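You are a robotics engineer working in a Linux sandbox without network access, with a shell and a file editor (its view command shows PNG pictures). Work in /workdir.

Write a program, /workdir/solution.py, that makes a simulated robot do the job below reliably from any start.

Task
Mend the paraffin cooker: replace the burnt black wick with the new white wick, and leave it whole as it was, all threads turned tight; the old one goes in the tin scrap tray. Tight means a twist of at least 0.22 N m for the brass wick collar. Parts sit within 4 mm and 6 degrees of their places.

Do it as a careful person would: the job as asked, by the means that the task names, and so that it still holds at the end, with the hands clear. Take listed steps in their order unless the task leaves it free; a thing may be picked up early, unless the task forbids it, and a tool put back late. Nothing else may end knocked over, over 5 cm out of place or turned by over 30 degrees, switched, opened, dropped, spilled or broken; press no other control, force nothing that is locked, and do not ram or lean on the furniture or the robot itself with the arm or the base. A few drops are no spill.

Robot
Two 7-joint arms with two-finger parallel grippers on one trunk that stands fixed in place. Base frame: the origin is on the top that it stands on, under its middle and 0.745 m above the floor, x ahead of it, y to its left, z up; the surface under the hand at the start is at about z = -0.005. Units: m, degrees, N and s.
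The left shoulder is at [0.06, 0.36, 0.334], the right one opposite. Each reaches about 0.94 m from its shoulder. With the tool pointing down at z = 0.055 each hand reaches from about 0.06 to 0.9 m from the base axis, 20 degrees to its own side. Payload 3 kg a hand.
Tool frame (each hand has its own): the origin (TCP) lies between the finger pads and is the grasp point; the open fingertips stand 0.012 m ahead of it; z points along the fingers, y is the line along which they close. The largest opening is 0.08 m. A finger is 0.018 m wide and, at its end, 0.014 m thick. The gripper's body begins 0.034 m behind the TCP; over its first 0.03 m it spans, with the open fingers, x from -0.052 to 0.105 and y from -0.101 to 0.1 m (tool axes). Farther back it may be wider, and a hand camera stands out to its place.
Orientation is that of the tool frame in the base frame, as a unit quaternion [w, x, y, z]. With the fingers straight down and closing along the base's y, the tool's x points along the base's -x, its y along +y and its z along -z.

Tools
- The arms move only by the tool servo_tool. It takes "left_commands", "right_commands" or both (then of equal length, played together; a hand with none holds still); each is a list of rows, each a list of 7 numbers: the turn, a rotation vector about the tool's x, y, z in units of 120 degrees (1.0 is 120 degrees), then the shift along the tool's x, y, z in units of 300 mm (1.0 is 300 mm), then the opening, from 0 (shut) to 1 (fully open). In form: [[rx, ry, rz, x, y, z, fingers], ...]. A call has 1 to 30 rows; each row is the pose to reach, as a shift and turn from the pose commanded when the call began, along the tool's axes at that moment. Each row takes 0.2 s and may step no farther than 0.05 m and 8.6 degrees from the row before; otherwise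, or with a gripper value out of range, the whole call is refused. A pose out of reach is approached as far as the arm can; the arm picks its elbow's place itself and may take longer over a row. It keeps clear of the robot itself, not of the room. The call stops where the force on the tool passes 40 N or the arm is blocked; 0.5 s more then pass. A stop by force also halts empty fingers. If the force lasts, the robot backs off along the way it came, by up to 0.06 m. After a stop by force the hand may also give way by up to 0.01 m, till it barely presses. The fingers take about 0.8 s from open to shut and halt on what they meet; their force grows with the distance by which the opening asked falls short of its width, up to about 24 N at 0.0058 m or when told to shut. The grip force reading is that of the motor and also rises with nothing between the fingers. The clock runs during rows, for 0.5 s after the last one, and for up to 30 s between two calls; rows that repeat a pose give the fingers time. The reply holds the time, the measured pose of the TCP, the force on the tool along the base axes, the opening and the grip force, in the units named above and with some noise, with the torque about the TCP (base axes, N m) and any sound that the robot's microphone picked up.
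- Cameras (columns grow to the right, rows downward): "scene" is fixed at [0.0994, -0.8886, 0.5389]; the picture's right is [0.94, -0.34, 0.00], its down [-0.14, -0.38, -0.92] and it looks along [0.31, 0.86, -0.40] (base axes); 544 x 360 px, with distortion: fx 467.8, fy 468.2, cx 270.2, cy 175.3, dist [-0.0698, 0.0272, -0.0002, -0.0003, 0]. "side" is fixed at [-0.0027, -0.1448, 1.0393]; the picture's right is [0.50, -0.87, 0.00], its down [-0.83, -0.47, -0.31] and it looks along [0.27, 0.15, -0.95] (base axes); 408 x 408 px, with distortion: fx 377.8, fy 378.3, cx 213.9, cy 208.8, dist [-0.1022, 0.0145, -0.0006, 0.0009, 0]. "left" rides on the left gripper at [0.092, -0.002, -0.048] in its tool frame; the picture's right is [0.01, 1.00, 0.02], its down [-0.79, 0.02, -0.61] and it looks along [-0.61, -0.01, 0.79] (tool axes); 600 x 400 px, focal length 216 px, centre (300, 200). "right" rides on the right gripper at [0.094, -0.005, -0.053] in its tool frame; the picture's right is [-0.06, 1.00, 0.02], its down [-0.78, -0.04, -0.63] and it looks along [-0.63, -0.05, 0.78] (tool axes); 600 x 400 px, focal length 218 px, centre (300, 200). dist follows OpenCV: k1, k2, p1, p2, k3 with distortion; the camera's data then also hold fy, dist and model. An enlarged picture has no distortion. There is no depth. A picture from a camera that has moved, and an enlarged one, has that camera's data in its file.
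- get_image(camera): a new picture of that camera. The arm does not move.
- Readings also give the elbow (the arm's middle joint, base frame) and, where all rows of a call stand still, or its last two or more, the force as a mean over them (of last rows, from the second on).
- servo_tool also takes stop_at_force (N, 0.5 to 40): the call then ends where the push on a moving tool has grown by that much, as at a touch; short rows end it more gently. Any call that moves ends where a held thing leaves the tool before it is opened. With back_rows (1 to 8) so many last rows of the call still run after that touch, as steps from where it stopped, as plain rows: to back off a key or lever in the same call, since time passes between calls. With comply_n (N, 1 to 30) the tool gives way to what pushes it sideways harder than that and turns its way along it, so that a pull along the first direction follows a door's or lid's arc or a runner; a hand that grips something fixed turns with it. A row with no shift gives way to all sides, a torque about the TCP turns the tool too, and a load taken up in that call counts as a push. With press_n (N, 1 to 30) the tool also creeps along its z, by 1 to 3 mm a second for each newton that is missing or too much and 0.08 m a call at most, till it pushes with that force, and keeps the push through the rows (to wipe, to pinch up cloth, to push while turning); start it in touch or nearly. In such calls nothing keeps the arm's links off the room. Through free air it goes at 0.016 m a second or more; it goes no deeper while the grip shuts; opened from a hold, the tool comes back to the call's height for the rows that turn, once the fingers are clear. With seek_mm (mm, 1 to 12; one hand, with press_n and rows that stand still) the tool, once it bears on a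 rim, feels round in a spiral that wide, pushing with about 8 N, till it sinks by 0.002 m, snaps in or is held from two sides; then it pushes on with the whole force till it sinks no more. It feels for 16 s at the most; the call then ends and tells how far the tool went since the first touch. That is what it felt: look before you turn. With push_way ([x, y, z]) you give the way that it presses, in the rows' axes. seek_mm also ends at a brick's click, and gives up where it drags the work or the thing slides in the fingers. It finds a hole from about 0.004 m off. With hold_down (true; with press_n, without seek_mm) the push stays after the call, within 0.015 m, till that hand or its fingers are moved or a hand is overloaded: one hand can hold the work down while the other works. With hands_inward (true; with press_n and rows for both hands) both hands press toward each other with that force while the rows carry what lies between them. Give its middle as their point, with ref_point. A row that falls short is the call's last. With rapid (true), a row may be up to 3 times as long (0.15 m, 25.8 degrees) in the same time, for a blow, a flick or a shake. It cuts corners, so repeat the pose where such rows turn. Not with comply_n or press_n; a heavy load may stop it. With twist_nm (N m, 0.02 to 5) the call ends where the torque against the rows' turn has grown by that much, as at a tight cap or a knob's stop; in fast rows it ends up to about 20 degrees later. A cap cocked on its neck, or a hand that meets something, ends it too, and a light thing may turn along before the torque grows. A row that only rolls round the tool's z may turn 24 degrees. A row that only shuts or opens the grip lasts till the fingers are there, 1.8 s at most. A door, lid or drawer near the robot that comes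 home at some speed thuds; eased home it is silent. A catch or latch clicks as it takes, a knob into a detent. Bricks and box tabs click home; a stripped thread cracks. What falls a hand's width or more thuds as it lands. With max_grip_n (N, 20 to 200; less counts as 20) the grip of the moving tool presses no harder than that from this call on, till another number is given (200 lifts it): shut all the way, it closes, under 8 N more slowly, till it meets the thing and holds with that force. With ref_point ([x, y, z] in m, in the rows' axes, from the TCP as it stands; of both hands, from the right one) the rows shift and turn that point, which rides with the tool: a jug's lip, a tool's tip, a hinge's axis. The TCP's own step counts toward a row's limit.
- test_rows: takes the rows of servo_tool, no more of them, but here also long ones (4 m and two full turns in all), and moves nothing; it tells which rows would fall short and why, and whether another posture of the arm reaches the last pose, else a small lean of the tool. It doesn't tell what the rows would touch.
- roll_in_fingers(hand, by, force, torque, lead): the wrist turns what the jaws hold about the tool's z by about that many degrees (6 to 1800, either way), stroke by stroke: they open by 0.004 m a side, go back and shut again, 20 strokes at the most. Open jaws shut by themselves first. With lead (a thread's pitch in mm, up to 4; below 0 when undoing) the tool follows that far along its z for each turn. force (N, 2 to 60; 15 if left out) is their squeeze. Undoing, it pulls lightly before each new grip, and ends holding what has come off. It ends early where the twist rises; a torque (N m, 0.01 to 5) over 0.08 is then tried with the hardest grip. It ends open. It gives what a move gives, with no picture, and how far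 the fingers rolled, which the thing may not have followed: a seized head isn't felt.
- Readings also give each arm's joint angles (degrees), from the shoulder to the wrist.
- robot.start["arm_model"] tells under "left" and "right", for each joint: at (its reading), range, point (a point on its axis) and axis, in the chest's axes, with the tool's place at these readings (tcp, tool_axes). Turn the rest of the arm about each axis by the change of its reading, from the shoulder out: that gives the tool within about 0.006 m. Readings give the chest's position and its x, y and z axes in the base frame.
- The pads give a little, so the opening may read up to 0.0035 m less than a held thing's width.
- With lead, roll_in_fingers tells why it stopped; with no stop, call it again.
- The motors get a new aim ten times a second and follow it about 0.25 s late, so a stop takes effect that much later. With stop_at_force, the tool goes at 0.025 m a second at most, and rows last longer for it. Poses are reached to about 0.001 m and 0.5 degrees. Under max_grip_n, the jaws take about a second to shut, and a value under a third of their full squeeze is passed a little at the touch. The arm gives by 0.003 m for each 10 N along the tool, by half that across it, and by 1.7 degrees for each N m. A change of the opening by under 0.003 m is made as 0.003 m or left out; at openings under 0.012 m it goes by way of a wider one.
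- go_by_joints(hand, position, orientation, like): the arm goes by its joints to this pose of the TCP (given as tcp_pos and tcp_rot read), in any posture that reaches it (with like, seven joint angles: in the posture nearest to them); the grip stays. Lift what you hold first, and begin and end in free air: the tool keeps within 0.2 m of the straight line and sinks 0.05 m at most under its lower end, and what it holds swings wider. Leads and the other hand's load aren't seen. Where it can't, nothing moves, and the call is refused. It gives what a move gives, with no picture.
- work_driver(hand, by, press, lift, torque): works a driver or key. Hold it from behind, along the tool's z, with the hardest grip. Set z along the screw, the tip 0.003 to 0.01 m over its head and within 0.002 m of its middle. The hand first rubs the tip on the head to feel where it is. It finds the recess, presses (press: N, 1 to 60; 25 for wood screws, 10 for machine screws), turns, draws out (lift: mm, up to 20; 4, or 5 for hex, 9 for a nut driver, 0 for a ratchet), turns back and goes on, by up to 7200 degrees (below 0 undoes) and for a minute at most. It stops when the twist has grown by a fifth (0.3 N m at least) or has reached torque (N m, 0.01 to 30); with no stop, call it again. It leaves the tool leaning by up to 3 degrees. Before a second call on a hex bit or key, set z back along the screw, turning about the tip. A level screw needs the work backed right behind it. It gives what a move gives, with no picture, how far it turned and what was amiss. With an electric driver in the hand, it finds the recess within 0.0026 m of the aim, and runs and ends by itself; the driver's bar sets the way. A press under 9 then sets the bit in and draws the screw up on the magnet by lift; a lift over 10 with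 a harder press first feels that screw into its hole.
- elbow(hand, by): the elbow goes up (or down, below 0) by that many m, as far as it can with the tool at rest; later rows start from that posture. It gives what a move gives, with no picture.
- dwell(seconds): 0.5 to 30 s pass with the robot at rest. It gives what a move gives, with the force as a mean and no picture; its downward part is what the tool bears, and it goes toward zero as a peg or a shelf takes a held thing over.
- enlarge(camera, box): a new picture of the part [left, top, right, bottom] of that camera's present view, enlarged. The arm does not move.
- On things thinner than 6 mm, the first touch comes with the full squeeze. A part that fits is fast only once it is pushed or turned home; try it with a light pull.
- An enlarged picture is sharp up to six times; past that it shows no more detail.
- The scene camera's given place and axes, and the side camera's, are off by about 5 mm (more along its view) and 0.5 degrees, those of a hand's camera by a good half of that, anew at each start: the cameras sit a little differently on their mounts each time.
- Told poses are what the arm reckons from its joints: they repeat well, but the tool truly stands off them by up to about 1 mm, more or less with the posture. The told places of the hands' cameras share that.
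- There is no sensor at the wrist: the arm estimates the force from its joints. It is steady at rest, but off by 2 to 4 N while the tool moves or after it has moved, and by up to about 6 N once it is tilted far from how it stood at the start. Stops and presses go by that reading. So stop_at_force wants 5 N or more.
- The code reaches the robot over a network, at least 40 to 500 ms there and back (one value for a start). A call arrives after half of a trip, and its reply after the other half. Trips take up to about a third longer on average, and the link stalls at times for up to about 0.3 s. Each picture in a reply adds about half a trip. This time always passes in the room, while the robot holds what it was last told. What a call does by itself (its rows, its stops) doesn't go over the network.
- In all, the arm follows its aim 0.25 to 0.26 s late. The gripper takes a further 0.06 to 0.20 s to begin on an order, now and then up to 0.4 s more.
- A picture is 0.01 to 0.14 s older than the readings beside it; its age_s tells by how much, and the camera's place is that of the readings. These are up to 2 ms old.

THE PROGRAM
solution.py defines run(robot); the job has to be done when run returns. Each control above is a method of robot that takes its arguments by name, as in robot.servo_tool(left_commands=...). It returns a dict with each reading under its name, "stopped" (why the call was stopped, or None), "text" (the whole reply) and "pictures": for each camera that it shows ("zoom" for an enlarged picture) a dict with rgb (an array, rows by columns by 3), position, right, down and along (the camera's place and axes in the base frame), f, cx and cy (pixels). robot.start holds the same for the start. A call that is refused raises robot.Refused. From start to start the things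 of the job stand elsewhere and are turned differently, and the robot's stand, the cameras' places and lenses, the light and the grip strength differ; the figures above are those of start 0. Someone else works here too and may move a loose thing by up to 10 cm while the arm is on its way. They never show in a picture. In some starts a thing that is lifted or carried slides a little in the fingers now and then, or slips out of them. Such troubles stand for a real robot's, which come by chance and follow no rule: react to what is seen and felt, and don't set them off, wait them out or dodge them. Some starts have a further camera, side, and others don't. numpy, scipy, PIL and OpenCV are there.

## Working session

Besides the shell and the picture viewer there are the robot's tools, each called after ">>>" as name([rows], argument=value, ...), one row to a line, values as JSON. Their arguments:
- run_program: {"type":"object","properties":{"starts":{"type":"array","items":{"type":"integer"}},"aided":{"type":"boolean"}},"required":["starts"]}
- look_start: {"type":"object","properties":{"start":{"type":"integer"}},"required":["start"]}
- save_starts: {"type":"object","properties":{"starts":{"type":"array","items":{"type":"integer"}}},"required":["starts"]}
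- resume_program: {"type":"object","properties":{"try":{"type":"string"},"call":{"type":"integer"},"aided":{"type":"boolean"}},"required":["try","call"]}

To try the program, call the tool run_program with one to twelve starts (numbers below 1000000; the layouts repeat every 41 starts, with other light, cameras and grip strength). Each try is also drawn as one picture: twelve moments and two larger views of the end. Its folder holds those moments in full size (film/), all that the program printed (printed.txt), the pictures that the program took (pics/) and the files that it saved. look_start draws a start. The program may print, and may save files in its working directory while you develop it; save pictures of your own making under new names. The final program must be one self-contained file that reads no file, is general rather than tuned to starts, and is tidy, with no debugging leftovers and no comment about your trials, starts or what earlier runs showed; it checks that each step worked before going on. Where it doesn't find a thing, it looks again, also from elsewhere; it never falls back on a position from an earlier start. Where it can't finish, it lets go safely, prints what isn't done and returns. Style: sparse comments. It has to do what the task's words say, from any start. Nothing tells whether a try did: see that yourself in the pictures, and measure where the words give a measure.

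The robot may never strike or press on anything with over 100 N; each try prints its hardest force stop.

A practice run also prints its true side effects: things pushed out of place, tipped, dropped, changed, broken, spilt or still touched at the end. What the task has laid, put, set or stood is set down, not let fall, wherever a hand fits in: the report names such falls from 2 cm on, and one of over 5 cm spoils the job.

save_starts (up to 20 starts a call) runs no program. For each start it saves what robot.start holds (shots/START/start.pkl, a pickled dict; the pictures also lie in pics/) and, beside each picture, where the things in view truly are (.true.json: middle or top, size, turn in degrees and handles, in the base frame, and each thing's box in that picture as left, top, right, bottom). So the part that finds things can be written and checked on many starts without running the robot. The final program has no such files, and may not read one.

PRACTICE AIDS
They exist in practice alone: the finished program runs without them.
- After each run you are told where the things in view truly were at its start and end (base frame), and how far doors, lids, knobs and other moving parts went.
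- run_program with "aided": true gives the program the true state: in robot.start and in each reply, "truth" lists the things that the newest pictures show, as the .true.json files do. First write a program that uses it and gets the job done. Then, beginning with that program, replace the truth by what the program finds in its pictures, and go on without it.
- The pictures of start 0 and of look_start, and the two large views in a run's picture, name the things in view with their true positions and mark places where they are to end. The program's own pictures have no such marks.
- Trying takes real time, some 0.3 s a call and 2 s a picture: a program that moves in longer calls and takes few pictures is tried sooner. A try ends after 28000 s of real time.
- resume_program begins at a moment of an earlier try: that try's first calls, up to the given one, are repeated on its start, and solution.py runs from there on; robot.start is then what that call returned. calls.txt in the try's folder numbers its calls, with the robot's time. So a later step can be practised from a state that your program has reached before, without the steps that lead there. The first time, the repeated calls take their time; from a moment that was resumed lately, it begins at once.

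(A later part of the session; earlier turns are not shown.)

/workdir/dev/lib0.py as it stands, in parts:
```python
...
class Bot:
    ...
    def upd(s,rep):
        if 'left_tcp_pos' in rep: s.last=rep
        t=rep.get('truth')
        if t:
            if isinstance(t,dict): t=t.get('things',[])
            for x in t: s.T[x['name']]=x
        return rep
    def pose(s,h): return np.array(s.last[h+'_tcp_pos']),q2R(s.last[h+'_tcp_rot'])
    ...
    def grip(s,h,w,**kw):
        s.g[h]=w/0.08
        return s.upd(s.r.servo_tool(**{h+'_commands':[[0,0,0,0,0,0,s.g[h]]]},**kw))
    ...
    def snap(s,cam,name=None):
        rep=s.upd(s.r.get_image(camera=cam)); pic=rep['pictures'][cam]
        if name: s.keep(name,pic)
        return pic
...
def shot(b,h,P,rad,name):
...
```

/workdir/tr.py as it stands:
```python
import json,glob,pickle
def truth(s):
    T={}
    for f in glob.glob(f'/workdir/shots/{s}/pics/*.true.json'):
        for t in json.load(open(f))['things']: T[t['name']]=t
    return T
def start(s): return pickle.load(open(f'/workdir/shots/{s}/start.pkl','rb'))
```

```bash
cd /workdir; cat $(ls -d runs/* | tail -1)/printed.txt | grep -v '^ *\["right joints[^"]*"\]$' | cut -c1-300 | head -150
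```

```text
     [('r tank', [0.396, -0.217, 0.04], -131.0, 0), ('collar', [0.396, -0.217, 0.056], -131.0, 0)]
roll 90 t=243.2 [ 0.397  -0.2172  0.0611] yaw -69.9 F [-0.2, 1.6, 1.1] T [-0.15, -0.12, 0.02] w 0.0801 0.1 stop None {}
 t=244.8 [ 0.3966 -0.2174  0.061 ] yaw -69.9 F [0.0, 2.0, 0.9] T [-0.31, 0.02, -0.01] w 0.0532 35.3 stop None {}
roll -4 t=246.4 [ 0.3966 -0.2174  0.061 ] yaw -66.3 F [0.1, 2.1, 0.4] T [-0.15, -0.02, -0.06] w 0.0528 34.7 stop None {}
     [('r tank', [0.397, -0.216, 0.04], -131.0, 0), ('collar', [0.397, -0.216, 0.056], -128.0, 0)]
roll -4 t=248.1 [ 0.3966 -0.2174  0.061 ] yaw -62.1 F [-0.7, 1.7, -0.2] T [-0.14, -0.06, -0.02] w 0.0528 34.6 stop None {}
     [('r tank', [0.397, -0.216, 0.04], -131.0, 0), ('collar', [0.397, -0.216, 0.056], -124.0, 0)]
roll -4 t=249.8 [ 0.3966 -0.2174  0.061 ] yaw -58.2 F [0.4, 2.4, -1.2] T [-0.29, -0.08, -0.12] w 0.0528 34.9 stop None {}
     [('r tank', [0.397, -0.216, 0.04], -131.0, 0), ('collar', [0.397, -0.216, 0.056], -120.0, 0)]
roll -4 t=251.5 [ 0.3967 -0.2173  0.0611] yaw -54.1 F [-0.1, 1.8, -0.5] T [-0.22, -0.06, -0.07] w 0.0528 34.5 stop None {}
     [('r tank', [0.397, -0.216, 0.04], -131.0, 0), ('collar', [0.397, -0.216, 0.056], -115.0, 0)]
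roll -250 t=254.8 [ 0.3965 -0.2171  0.0617] yaw -163.9 F [-2.0, 2.3, 0.2] T [-0.17, -0.27, 0.03] w 0.0528 34.6 stop None {}
     [('r tank', [0.397, -0.217, 0.04], -131.0, 0), ('collar', [0.397, -0.217, 0.057], 136.0, 0)]
roll 200 t=257.5 [ 0.3965 -0.2173  0.0611] yaw -4.2 F [0.0, 0.7, 0.8] T [0.16, -0.05, -0.04] w 0.0528 33.6 stop None {}
     [('r tank', [0.397, -0.217, 0.04], -131.0, 0), ('collar', [0.397, -0.217, 0.057], -64.0, 0)]
roll 7 t=259.2 [ 0.3966 -0.2173  0.0611] yaw -10.8 F [0.5, 1.8, 0.1] T [-0.14, -0.01, 0.13] w 0.0528 34.3 stop None {}
     [('r tank', [0.397, -0.217, 0.04], -131.0, 0), ('collar', [0.397, -0.217, 0.057], -70.0, 0)]
roll 7 t=260.9 [ 0.3966 -0.2173  0.061 ] yaw -17.7 F [1.1, 2.2, 1.5] T [-0.25, 0.11, -0.02] w 0.0528 34.4 stop None {}
     [('r tank', [0.397, -0.217, 0.04], -131.0, 0), ('collar', [0.397, -0.217, 0.057], -77.0, 0)]
roll 7 t=262.6 [ 0.3966 -0.2174  0.061 ] yaw -25.0 F [1.1, 1.3, 1.9] T [-0.1, 0.04, 0.06] w 0.0528 34.1 stop None {}
     [('r tank', [0.397, -0.217, 0.04], -131.0, 0), ('collar', [0.397, -0.217, 0.057], -84.0, 0)]
roll 7 t=264.2 [ 0.3966 -0.2174  0.061 ] yaw -31.8 F [1.0, 0.7, -0.1] T [0.18, 0.03, 0.09] w 0.0528 35.0 stop None {}
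     [('r tank', [0.397, -0.217, 0.04], -131.0, 0), ('collar', [0.397, -0.217, 0.056], -91.0, 0)]
roll 7 t=265.9 [ 0.3965 -0.2173  0.061 ] yaw -39.0 F [0.7, 0.0, 1.0] T [-0.05, 0.11, 0.01] w 0.0528 34.3 stop None {}
     [('r tank', [0.397, -0.217, 0.04], -131.0, 0), ('collar', [0.397, -0.217, 0.056], -98.0, 0)]
roll 7 t=267.6 [ 0.3965 -0.2173  0.0609] yaw -45.8 F [1.0, 1.2, -0.3] T [-0.29, 0.04, 0.13] w 0.0528 33.9 stop None {}
     [('r tank', [0.397, -0.217, 0.04], -131.0, 0), ('collar', [0.397, -0.217, 0.056], -105.0, 0)]
roll 7 t=269.3 [ 0.3965 -0.2173  0.0609] yaw -52.9 F [0.8, 2.3, 1.2] T [-0.35, 0.1, 0.06] w 0.0528 34.4 stop None {}
     [('r tank', [0.397, -0.217, 0.04], -131.0, 0), ('collar', [0.397, -0.217, 0.056], -112.0, 0)]
roll 7 t=271.0 [ 0.3965 -0.2173  0.0609] yaw -59.7 F [-0.7, 2.7, -0.5] T [-0.22, -0.16, 0.0] w 0.0528 34.3 stop None {}
     [('r tank', [0.397, -0.217, 0.04], -131.0, 0), ('collar', [0.397, -0.217, 0.056], -119.0, 0)]
roll 7 t=272.7 [ 0.3965 -0.2173  0.0609] yaw -66.9 F [-0.9, 1.2, 0.1] T [-0.19, 0.0, -0.08] w 0.0528 33.7 stop None {}
     [('r tank', [0.397, -0.217, 0.04], -131.0, 0), ('collar', [0.397, -0.217, 0.056], -126.0, 0)]
roll 7 t=274.4 [ 0.3966 -0.2171  0.0607] yaw -73.7 F [0.7, 1.5, 1.1] T [-0.08, 0.08, 0.1] w 0.0528 34.6 stop None {}
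     [('r tank', [0.397, -0.217, 0.04], -131.0, 0), ('collar', [0.397, -0.217, 0.056], -133.0, 0)]
roll 7 t=276.0 [ 0.3966 -0.217   0.0607] yaw -80.5 F [-0.5, 1.2, 2.2] T [-0.19, -0.02, 0.23] w 0.0528 34.1 stop None {}
     [('r tank', [0.397, -0.217, 0.04], -131.0, 0), ('collar', [0.397, -0.217, 0.056], -139.0, 0)]
roll 7 t=277.7 [ 0.3966 -0.2168  0.0607] yaw -87.4 F [-0.7, 0.8, -0.4] T [-0.15, -0.01, 0.37] w 0.0528 34.6 stop None {}
     [('r tank', [0.397, -0.216, 0.04], -133.0, 0), ('collar', [0.397, -0.216, 0.056], -146.0, 0)]
roll 7 t=279.4 [ 0.3966 -0.2168  0.0607] yaw -94.5 F [0.3, 0.5, 0.2] T [0.15, -0.03, 0.24] w 0.0528 34.0 stop None {}
     [('r tank', [0.397, -0.216, 0.04], -140.0, 0), ('collar', [0.397, -0.216, 0.056], -153.0, 0)]
roll 7 t=281.1 [ 0.3967 -0.2175  0.0607] yaw -102.0 F [-1.4, 1.9, 0.6] T [-0.34, 0.26, 0.23] w 0.0528 34.2 stop None {}
     [('r tank', [0.397, -0.217, 0.04], -147.0, 0), ('collar', [0.397, -0.217, 0.056], -160.0, 0)]
roll 7 t=282.8 [ 0.3966 -0.2174  0.0607] yaw -109.0 F [-2.6, 1.6, -0.7] T [-0.32, -0.33, -0.01] w 0.0528 34.1 stop None {}
     [('r tank', [0.397, -0.217, 0.04], -154.0, 0), ('collar', [0.397, -0.217, 0.056], -167.0, 0)]
roll 7 t=284.4 [ 0.3966 -0.2171  0.0607] yaw -115.8 F [-0.2, 1.6, -1.8] T [-0.19, -0.69, -0.3] w 0.0528 34.5 stop None {}
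     [('r tank', [0.397, -0.217, 0.04], -161.0, 0), ('collar', [0.397, -0.217, 0.056], -174.0, 0)]
roll -100 t=287.1 [ 0.3965 -0.2171  0.0607] yaw -16.2 F [-0.4, 1.2, 1.5] T [-0.04, 0.1, -0.24] w 0.0528 33.9 stop None {}
     [('r tank', [0.397, -0.217, 0.04], -65.0, 0), ('collar', [0.397, -0.217, 0.056], -74.0, 0)]
roll 130 t=288.2 [ 0.3962 -0.2169  0.0607] yaw -17.6 F [-0.5, 1.8, 1.1] T [-0.15, -0.15, -0.09] w 0.0528 34.3 stop stopped in row 2 (right hand): the torque grew by the amount asked; the commanded pose is now the measured one {}
     ["right joints allow a turn about the tool's z of: [130.0, -240.0]", 'stopped in row 2 (right hand): the torque grew by the amount asked; the commanded pose is now the measured one']
     [('r tank', [0.396, -0.216, 0.04], -69.0, 0), ('collar', [0.396, -0.216, 0.056], -75.0, 0)]
roll -130 t=291.4 [ 0.3961 -0.2168  0.0611] yaw 112.6 F [0.8, 1.3, -1.4] T [-0.1, -0.09, -0.14] w 0.0528 34.3 stop None {}
     [('r tank', [0.396, -0.216, 0.04], -69.0, 0), ('collar', [0.396, -0.216, 0.057], 55.0, 0)]
 t=308.8 [ 0.396  -0.2164  0.0607] yaw 31.9 F [0.0, 2.1, 0.6] T [-0.18, 0.1, -0.06] w 0.0668 0.0 stop the twist at the wrist rose to the torque asked for {}
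['fingers rolled: 140.0', 'strokes: 3', 'stopped: the twist at the wrist rose to the torque asked for']
     [('r tank', [0.396, -0.216, 0.04], -78.0, 0), ('collar', [0.396, -0.216, 0.056], -90.0, 0)]
 t=321.2 [ 0.3961 -0.2166  0.0606] yaw 30.9 F [1.2, 1.6, -0.3] T [-0.01, 0.08, 0.15] w 0.0668 0.1 stop the twist at the wrist rose to the torque asked for {}
['fingers rolled: 2.0', 'strokes: 2', 'stopped: the twist at the wrist rose to the torque asked for']
     [('r tank', [0.394, -0.213, 0.04], -84.0, 0), ('collar', [0.394, -0.213, 0.056], -93.0, 0)]
```

```bash
cd /workdir && python3 -c "
from tr import *
print([truth(s)['brass wick collar']['yaw']-truth(s)['green paraffin cooker tank']['yaw'] for s in range(40) if 'brass wick collar' in truth(s)])"
cat > dev/e7.py <<'E'
def run(robot):
    b=Bot(robot); h='right'
    b.snap(h)
    t=b.T['green paraffin cooker tank']; C=np.array(t['centre'][:2]); s=0.98; z0=-0.004
    Z=lambda mm:z0+mm*s/1000
    def tr(tag):
        L=b.last; st=L['stopped']; hd=L.get('heard')
        Ts=[];Fs=[]
        for k in range(4):
            r=b.upd(robot.dwell(seconds=0.5)); Ts.append(r[h+'_torque'][2]); Fs.append(r[h+'_ft_force'][2])
        shot(b,h,[*C,Z(60)],0.05,'t%d'%b.n)
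        a=b.T['green paraffin cooker tank']; c=b.T['brass wick collar']; p,R=b.pose(h)
        print(tag,p,'yaw %.1f'%np.degrees(np.arctan2(-R[1,0],-R[0,0])),'tank',a['centre'][:2],a['yaw'],'rel',(c['yaw']-a['yaw']+180)%360-180,'T',L[h+'_torque'][2],Ts,'Fz',np.mean(Fs).round(1),st,hd)
    def roll(a,step,g,hold=0,dz=0,**kw):
        n=max(1,int(np.ceil(abs(a)/step)))
        rows=[[0,0,a*k/n/120,0,0,dz*k/n/0.3,g] for k in range(1,n+1)]; rows+=[rows[-1]]*hold
        rep=b.upd(robot.servo_tool(right_commands=rows,**kw)); tr('roll %d'%a); return rep
    roll(-100,22,1.0)
    roll(3,3,1.0)
    roll(3,3,1.0)
    b.grip(h,0); tr('grip')
    roll(-30,10,0)
    roll(0,10,0,hold=8,press_n=15,hold_down=True)
    for i in range(3): roll(8,4,0,hold=2,press_n=15,hold_down=True)
    for i in range(9): roll(3,1.5,0,hold=2,press_n=15,hold_down=True)
    for i in range(9): roll(-3,1.5,0,hold=2,press_n=15,hold_down=True)
    for i in range(26): roll(4,2,0,hold=2,press_n=25,hold_down=True)
E
cat dev/lib0.py dev/e7.py > solution.py
```

```text
[0.0, 0.0, 0.0, 0.0, 0.0, 0.0, 0.0, 0.0, 0.0, 0.0, 0.0, 0.0, 0.0, 0.0, 0.0, 0.0, 0.0, 0.0, 0.0, 0.0, 0.0, 0.0, 0.0, 0.0, 0.0, 0.0, 0.0, 0.0, 0.0, 0.0, 0.0, 0.0, 0.0, 0.0, 0.0, 0.0, 0.0, 0.0]
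```

>>> resume_program(try="005_start15", call=160, aided=true)

```text
start 15: the program ran to its end; ended at 547 s after 320 calls; force stops 1, the hardest at 43 N; side effects: wick collar is still touched; picture: runs/011_start15/film.png
truly, at the start (base frame, m): green paraffin cooker tank middle [0.396, -0.217, 0.04], turned -131.0 degrees; new white wick middle [0.332, -0.001, 0.011], turned -94.0 degrees; flanged outer sleeve middle [0.396, -0.217, 0.101], turned -131.0 degrees; orange burner casing middle [0.396, -0.217, 0.102], turned -131.0 degrees; flame spreader middle [0.396, -0.217, 0.142], turned -131.0 degrees; black pot stand middle [0.396, -0.217, 0.109], turned -131.0 degrees; brass wick collar middle [0.396, -0.217, 0.056], turned -131.0 degrees; tin scrap tray top [0.329, 0.154, 0.0], turned -68.0 degrees; paraffin cooker leaflet middle [0.654, -0.105, 0.123], turned -91.0 degrees; tin scrap tray middle [0.329, 0.154, 0.008], turned -68.0 degrees
truly, at the end (base frame, m): green paraffin cooker tank middle [0.366, -0.226, 0.04], turned -162.0 degrees; new white wick middle [0.332, -0.001, 0.011], turned -94.0 degrees; narrow inner sleeve middle [0.221, -0.66, 0.027], turned 148.0 degrees; flanged outer sleeve middle [0.3, -0.619, 0.03], turned 159.0 degrees; orange burner casing middle [0.421, -0.62, 0.028], turned 180.0 degrees; flame spreader middle [0.4, -0.42, 0.008], turned -152.0 degrees; black pot stand middle [0.641, -0.6, 0.06], turned 180.0 degrees; brass wick collar middle [0.366, -0.226, 0.056], turned 170.0 degrees; burnt black wick middle [0.366, -0.226, 0.067], turned -162.0 degrees; tin scrap tray top [0.329, 0.154, 0.0], turned -68.0 degrees; paraffin cooker leaflet middle [0.654, -0.105, 0.123], turned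 -91.0 degrees; tin scrap tray middle [0.329, 0.154, 0.008], turned -68.0 degrees
one None
roll 4 [ 0.3991 -0.2174  0.0605] yaw 85.1 tank [0.399, -0.221] -128.0 rel -22.0 T 1.22 [1.11, 0.76, 0.36, 0.75] Fz 27.1 None None
roll 4 [ 0.3985 -0.2175  0.0605] yaw 80.9 tank [0.398, -0.221] -129.0 rel -25.0 T 1.37 [0.77, 0.98, 1.16, 0.86] Fz 26.4 None None
roll 4 [ 0.3985 -0.2172  0.0604] yaw 77.0 tank [0.398, -0.221] -133.0 rel -24.0 T 1.08 [0.13, 0.78, 0.11, -0.03] Fz 22.2 None None
roll 4 [ 0.3991 -0.217   0.0605] yaw 73.2 tank [0.398, -0.221] -136.0 rel -25.0 T 1.03 [0.53, -0.07, 1.11, 0.43] Fz 23.5 None None
roll 4 [ 0.3988 -0.2168  0.0604] yaw 69.1 tank [0.397, -0.221] -138.0 rel -26.0 T 0.36 [0.49, 1.12, -0.13, 0.0] Fz 25.0 None None
roll 4 [ 0.3984 -0.2166  0.0604] yaw 64.9 tank [0.396, -0.221] -142.0 rel -26.0 T 0.46 [0.04, 1.12, 0.42, 0.95] Fz 25.3 None None
roll 4 [ 0.3987 -0.2169  0.0604] yaw 60.9 tank [0.396, -0.221] -145.0 rel -26.0 T 0.93 [0.93, 0.26, 0.12, 0.21] Fz 24.6 None None
roll 4 [ 0.3986 -0.2169  0.0605] yaw 57.3 tank [0.396, -0.221] -147.0 rel -27.0 T 1.03 [1.14, 0.55, 1.16, 1.19] Fz 24.8 None None
roll 4 [ 0.3988 -0.2172  0.0603] yaw 53.4 tank [0.395, -0.222] -150.0 rel -27.0 T 0.77 [0.87, 0.66, 1.08, 0.86] Fz 24.4 None None
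roll 4 [ 0.3987 -0.2169  0.0602] yaw 48.9 tank [0.394, -0.222] -153.0 rel -27.0 T 0.76 [0.43, 0.45, 0.61, 0.72] Fz 24.1 None None
roll 4 [ 0.4001 -0.2162  0.0595] yaw 45.0 tank [0.394, -0.222] -153.0 rel -28.0 T 0.64 [0.59, 0.63, 0.6, 0.59] Fz 26.1 None None
roll 4 [ 0.4    -0.2167  0.0564] yaw 40.2 tank [0.391, -0.224] -154.0 rel -28.0 T 0.3 [0.24, 0.01, 0.45, 0.3] Fz 26.3 None None
roll 4 [ 0.3996 -0.2163  0.0564] yaw 36.6 tank [0.389, -0.224] -155.0 rel -28.0 T 0.25 [0.09, 0.29, 0.52, 0.17] Fz 23.8 None None
roll 4 [ 0.3986 -0.2175  0.0565] yaw 33.8 tank [0.388, -0.224] -157.0 rel -28.0 T 1.08 [1.15, 1.17, 1.05, 1.19] Fz 24.4 None None
roll 4 [ 0.4011 -0.2169  0.0565] yaw 28.0 tank [0.386, -0.224] -158.0 rel -29.0 T 0.09 [0.08, 0.05, 0.09, 0.08] Fz 26.5 None None
roll 4 [ 0.4002 -0.2169  0.0565] yaw 24.2 tank [0.383, -0.224] -160.0 rel -28.0 T 0.36 [0.4, 0.42, 0.37, 0.45] Fz 26.2 None None
roll 4 [ 0.4001 -0.2173  0.0565] yaw 20.6 tank [0.381, -0.224] -161.0 rel -28.0 T 0.21 [0.2, 0.25, 0.25, 0.16] Fz 25.6 None None
roll 4 [ 0.4005 -0.2178  0.0569] yaw 16.4 tank [0.366, -0.226] -162.0 rel -28.0 T 0.03 [0.1, 0.11, 0.09, 0.1] Fz -1.0 stopped in row 4 (right hand): the force on the tool passed its limit at 43 N (the readings are from after the stop); the commanded pose is now the measured one None
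```

```bash
cd /workdir; cat $(ls -d runs/* | tail -1)/printed.txt | cut -c1-300 | head -150
```

```text
roll -100 [ 0.397  -0.2174  0.0614] yaw 119.7 tank [0.395, -0.224] -127.0 rel 0.0 T 0.06 [0.08, 0.08, 0.08, 0.08] Fz 1.5 None None
roll 3 [ 0.397  -0.2174  0.0614] yaw 117.0 tank [0.395, -0.224] -127.0 rel 0.0 T 0.16 [0.16, 0.16, 0.16, 0.16] Fz 0.9 None None
roll 3 [ 0.397  -0.2174  0.0613] yaw 114.2 tank [0.395, -0.224] -127.0 rel 0.0 T -0.05 [-0.05, -0.06, -0.05, -0.05] Fz 1.4 None None
grip [ 0.3965 -0.2177  0.0612] yaw 114.1 tank [0.399, -0.222] -127.0 rel 0.0 T 0.04 [0.03, 0.03, 0.06, 0.05] Fz 1.3 None None
roll -30 [ 0.3963 -0.218   0.0614] yaw 143.8 tank [0.401, -0.221] -127.0 rel 30.0 T 0.0 [-0.04, -0.04, -0.04, -0.04] Fz 0.4 None None
roll 0 [ 0.3965 -0.218   0.0612] yaw 143.6 tank [0.401, -0.221] -127.0 rel 30.0 T -0.08 [-0.08, -0.09, -0.09, -0.08] Fz 16.1 None None
roll 8 [ 0.3971 -0.2175  0.061 ] yaw 136.2 tank [0.401, -0.221] -127.0 rel 23.0 T 0.08 [0.09, 0.12, 0.11, 0.11] Fz 15.4 None None
roll 8 [ 0.3978 -0.217   0.0607] yaw 127.9 tank [0.401, -0.221] -127.0 rel 15.0 T 0.04 [-0.01, -0.01, 0.03, -0.01] Fz 13.6 None None
roll 8 [ 0.3982 -0.2167  0.0606] yaw 120.0 tank [0.401, -0.221] -127.0 rel 7.0 T -0.01 [-0.06, -0.01, -0.01, -0.03] Fz 14.6 None None
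roll 3 [ 0.3984 -0.2165  0.0605] yaw 117.3 tank [0.401, -0.221] -127.0 rel 5.0 T 0.12 [0.06, 0.03, 0.08, 0.07] Fz 14.2 None None
roll 3 [ 0.3987 -0.2164  0.0605] yaw 114.2 tank [0.401, -0.221] -127.0 rel 2.0 T -0.11 [-0.14, -0.06, -0.13, -0.15] Fz 14.2 None None
roll 3 [ 0.3989 -0.2164  0.0605] yaw 110.9 tank [0.401, -0.221] -127.0 rel -1.0 T 0.08 [0.09, 0.03, 0.02, 0.03] Fz 15.8 None None
roll 3 [ 0.3991 -0.2164  0.0605] yaw 108.3 tank [0.401, -0.221] -127.0 rel -4.0 T 0.17 [0.14, 0.17, 0.06, 0.19] Fz 14.3 None None
roll 3 [ 0.3993 -0.2163  0.0605] yaw 105.1 tank [0.401, -0.221] -127.0 rel -7.0 T 0.25 [0.23, 0.11, 0.21, 0.26] Fz 14.6 None None
roll 3 [ 0.3994 -0.2163  0.0605] yaw 102.4 tank [0.401, -0.221] -127.0 rel -10.0 T 0.4 [0.4, 0.4, 0.28, 0.17] Fz 14.6 None None
roll 3 [ 0.3998 -0.2165  0.0607] yaw 99.4 tank [0.401, -0.221] -127.0 rel -12.0 T 0.39 [0.23, 0.23, 0.27, 0.17] Fz 15.2 None None
roll 3 [ 0.3995 -0.2171  0.0606] yaw 96.3 tank [0.401, -0.221] -127.0 rel -14.0 T 0.34 [0.07, 0.25, 0.25, 0.05] Fz 15.4 None None
roll 3 [ 0.3986 -0.2171  0.0607] yaw 93.4 tank [0.399, -0.221] -128.0 rel -15.0 T 0.25 [-0.03, 0.15, 0.03, -0.14] Fz 14.6 None None
roll -3 [ 0.3984 -0.2172  0.0607] yaw 95.9 tank [0.399, -0.221] -128.0 rel -13.0 T -0.32 [-0.4, 0.08, -0.12, -0.18] Fz 14.0 None None
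roll -3 [ 0.3981 -0.2172  0.0607] yaw 98.9 tank [0.399, -0.221] -128.0 rel -10.0 T -0.36 [0.14, -0.34, -0.04, 0.31] Fz 15.9 None None
roll -3 [ 0.3977 -0.2171  0.0606] yaw 102.0 tank [0.399, -0.221] -128.0 rel -7.0 T -0.27 [0.01, 0.15, 0.01, -0.19] Fz 15.5 None None
roll -3 [ 0.3975 -0.2171  0.0606] yaw 105.0 tank [0.399, -0.221] -128.0 rel -4.0 T -0.08 [0.27, 0.07, -0.11, 0.22] Fz 16.3 None None
roll -3 [ 0.3973 -0.2172  0.0606] yaw 107.8 tank [0.399, -0.221] -128.0 rel -1.0 T -0.04 [-0.13, -0.1, -0.12, -0.1] Fz 16.7 None None
roll -3 [ 0.3972 -0.2176  0.0607] yaw 111.0 tank [0.399, -0.221] -128.0 rel 2.0 T 0.03 [-0.04, 0.0, -0.03, 0.2] Fz 13.8 None None
roll -3 [ 0.397  -0.2177  0.0607] yaw 114.1 tank [0.399, -0.221] -128.0 rel 5.0 T -0.23 [-0.24, -0.09, -0.07, -0.08] Fz 14.4 None None
roll -3 [ 0.3968 -0.2178  0.0607] yaw 117.1 tank [0.399, -0.221] -128.0 rel 8.0 T 0.03 [0.12, 0.1, 0.11, 0.13] Fz 15.2 None None
roll -3 [ 0.3967 -0.2179  0.0607] yaw 120.0 tank [0.399, -0.221] -128.0 rel 11.0 T -0.02 [0.07, -0.01, 0.07, -0.01] Fz 15.9 None None
roll 4 [ 0.3971 -0.2178  0.0607] yaw 116.2 tank [0.399, -0.221] -128.0 rel 7.0 T -0.06 [-0.18, -0.18, -0.04, -0.04] Fz 23.8 None None
roll 4 [ 0.3974 -0.2176  0.0607] yaw 111.8 tank [0.4, -0.221] -128.0 rel 3.0 T -0.12 [-0.11, -0.12, -0.01, 0.09] Fz 24.4 None None
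roll 4 [ 0.3978 -0.2174  0.0608] yaw 108.2 tank [0.4, -0.221] -128.0 rel -1.0 T -0.03 [0.1, -0.1, -0.13, 0.04] Fz 25.2 None None
roll 4 [ 0.3981 -0.2173  0.0607] yaw 103.9 tank [0.4, -0.221] -128.0 rel -5.0 T -0.07 [-0.08, 0.18, 0.1, -0.11] Fz 24.9 None None
roll 4 [ 0.3986 -0.2171  0.0605] yaw 100.1 tank [0.4, -0.221] -128.0 rel -9.0 T 0.23 [-0.03, 0.04, 0.31, -0.07] Fz 24.2 None None
roll 4 [ 0.3988 -0.217   0.0605] yaw 96.5 tank [0.4, -0.221] -128.0 rel -13.0 T 0.46 [0.14, 0.22, 0.33, 0.09] Fz 25.1 None None
roll 4 [ 0.3989 -0.2171  0.0605] yaw 92.8 tank [0.4, -0.221] -128.0 rel -16.0 T 0.75 [0.17, 0.3, 0.47, -0.03] Fz 27.2 None None
roll 4 [ 0.3991 -0.2172  0.0605] yaw 88.8 tank [0.399, -0.221] -128.0 rel -20.0 T 0.84 [0.96, 0.62, 0.78, 0.44] Fz 25.1 None None
roll 4 [ 0.3991 -0.2174  0.0605] yaw 85.1 tank [0.399, -0.221] -128.0 rel -22.0 T 1.22 [1.11, 0.76, 0.36, 0.75] Fz 27.1 None None
roll 4 [ 0.3985 -0.2175  0.0605] yaw 80.9 tank [0.398, -0.221] -129.0 rel -25.0 T 1.37 [0.77, 0.98, 1.16, 0.86] Fz 26.4 None None
roll 4 [ 0.3985 -0.2172  0.0604] yaw 77.0 tank [0.398, -0.221] -133.0 rel -24.0 T 1.08 [0.13, 0.78, 0.11, -0.03] Fz 22.2 None None
roll 4 [ 0.3991 -0.217   0.0605] yaw 73.2 tank [0.398, -0.221] -136.0 rel -25.0 T 1.03 [0.53, -0.07, 1.11, 0.43] Fz 23.5 None None
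roll 4 [ 0.3988 -0.2168  0.0604] yaw 69.1 tank [0.397, -0.221] -138.0 rel -26.0 T 0.36 [0.49, 1.12, -0.13, 0.0] Fz 25.0 None None
roll 4 [ 0.3984 -0.2166  0.0604] yaw 64.9 tank [0.396, -0.221] -142.0 rel -26.0 T 0.46 [0.04, 1.12, 0.42, 0.95] Fz 25.3 None None
roll 4 [ 0.3987 -0.2169  0.0604] yaw 60.9 tank [0.396, -0.221] -145.0 rel -26.0 T 0.93 [0.93, 0.26, 0.12, 0.21] Fz 24.6 None None
roll 4 [ 0.3986 -0.2169  0.0605] yaw 57.3 tank [0.396, -0.221] -147.0 rel -27.0 T 1.03 [1.14, 0.55, 1.16, 1.19] Fz 24.8 None None
roll 4 [ 0.3988 -0.2172  0.0603] yaw 53.4 tank [0.395, -0.222] -150.0 rel -27.0 T 0.77 [0.87, 0.66, 1.08, 0.86] Fz 24.4 None None
roll 4 [ 0.3987 -0.2169  0.0602] yaw 48.9 tank [0.394, -0.222] -153.0 rel -27.0 T 0.76 [0.43, 0.45, 0.61, 0.72] Fz 24.1 None None
roll 4 [ 0.4001 -0.2162  0.0595] yaw 45.0 tank [0.394, -0.222] -153.0 rel -28.0 T 0.64 [0.59, 0.63, 0.6, 0.59] Fz 26.1 None None
roll 4 [ 0.4    -0.2167  0.0564] yaw 40.2 tank [0.391, -0.224] -154.0 rel -28.0 T 0.3 [0.24, 0.01, 0.45, 0.3] Fz 26.3 None None
roll 4 [ 0.3996 -0.2163  0.0564] yaw 36.6 tank [0.389, -0.224] -155.0 rel -28.0 T 0.25 [0.09, 0.29, 0.52, 0.17] Fz 23.8 None None
roll 4 [ 0.3986 -0.2175  0.0565] yaw 33.8 tank [0.388, -0.224] -157.0 rel -28.0 T 1.08 [1.15, 1.17, 1.05, 1.19] Fz 24.4 None None
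roll 4 [ 0.4011 -0.2169  0.0565] yaw 28.0 tank [0.386, -0.224] -158.0 rel -29.0 T 0.09 [0.08, 0.05, 0.09, 0.08] Fz 26.5 None None
roll 4 [ 0.4002 -0.2169  0.0565] yaw 24.2 tank [0.383, -0.224] -160.0 rel -28.0 T 0.36 [0.4, 0.42, 0.37, 0.45] Fz 26.2 None None
roll 4 [ 0.4001 -0.2173  0.0565] yaw 20.6 tank [0.381, -0.224] -161.0 rel -28.0 T 0.21 [0.2, 0.25, 0.25, 0.16] Fz 25.6 None None
roll 4 [ 0.4005 -0.2178  0.0569] yaw 16.4 tank [0.366, -0.226] -162.0 rel -28.0 T 0.03 [0.1, 0.11, 0.09, 0.1] Fz -1.0 stopped in row 4 (right hand): the force on the tool passed its limit at 43 N (the readings are from after the stop); the commanded pose is now the measured one None
```

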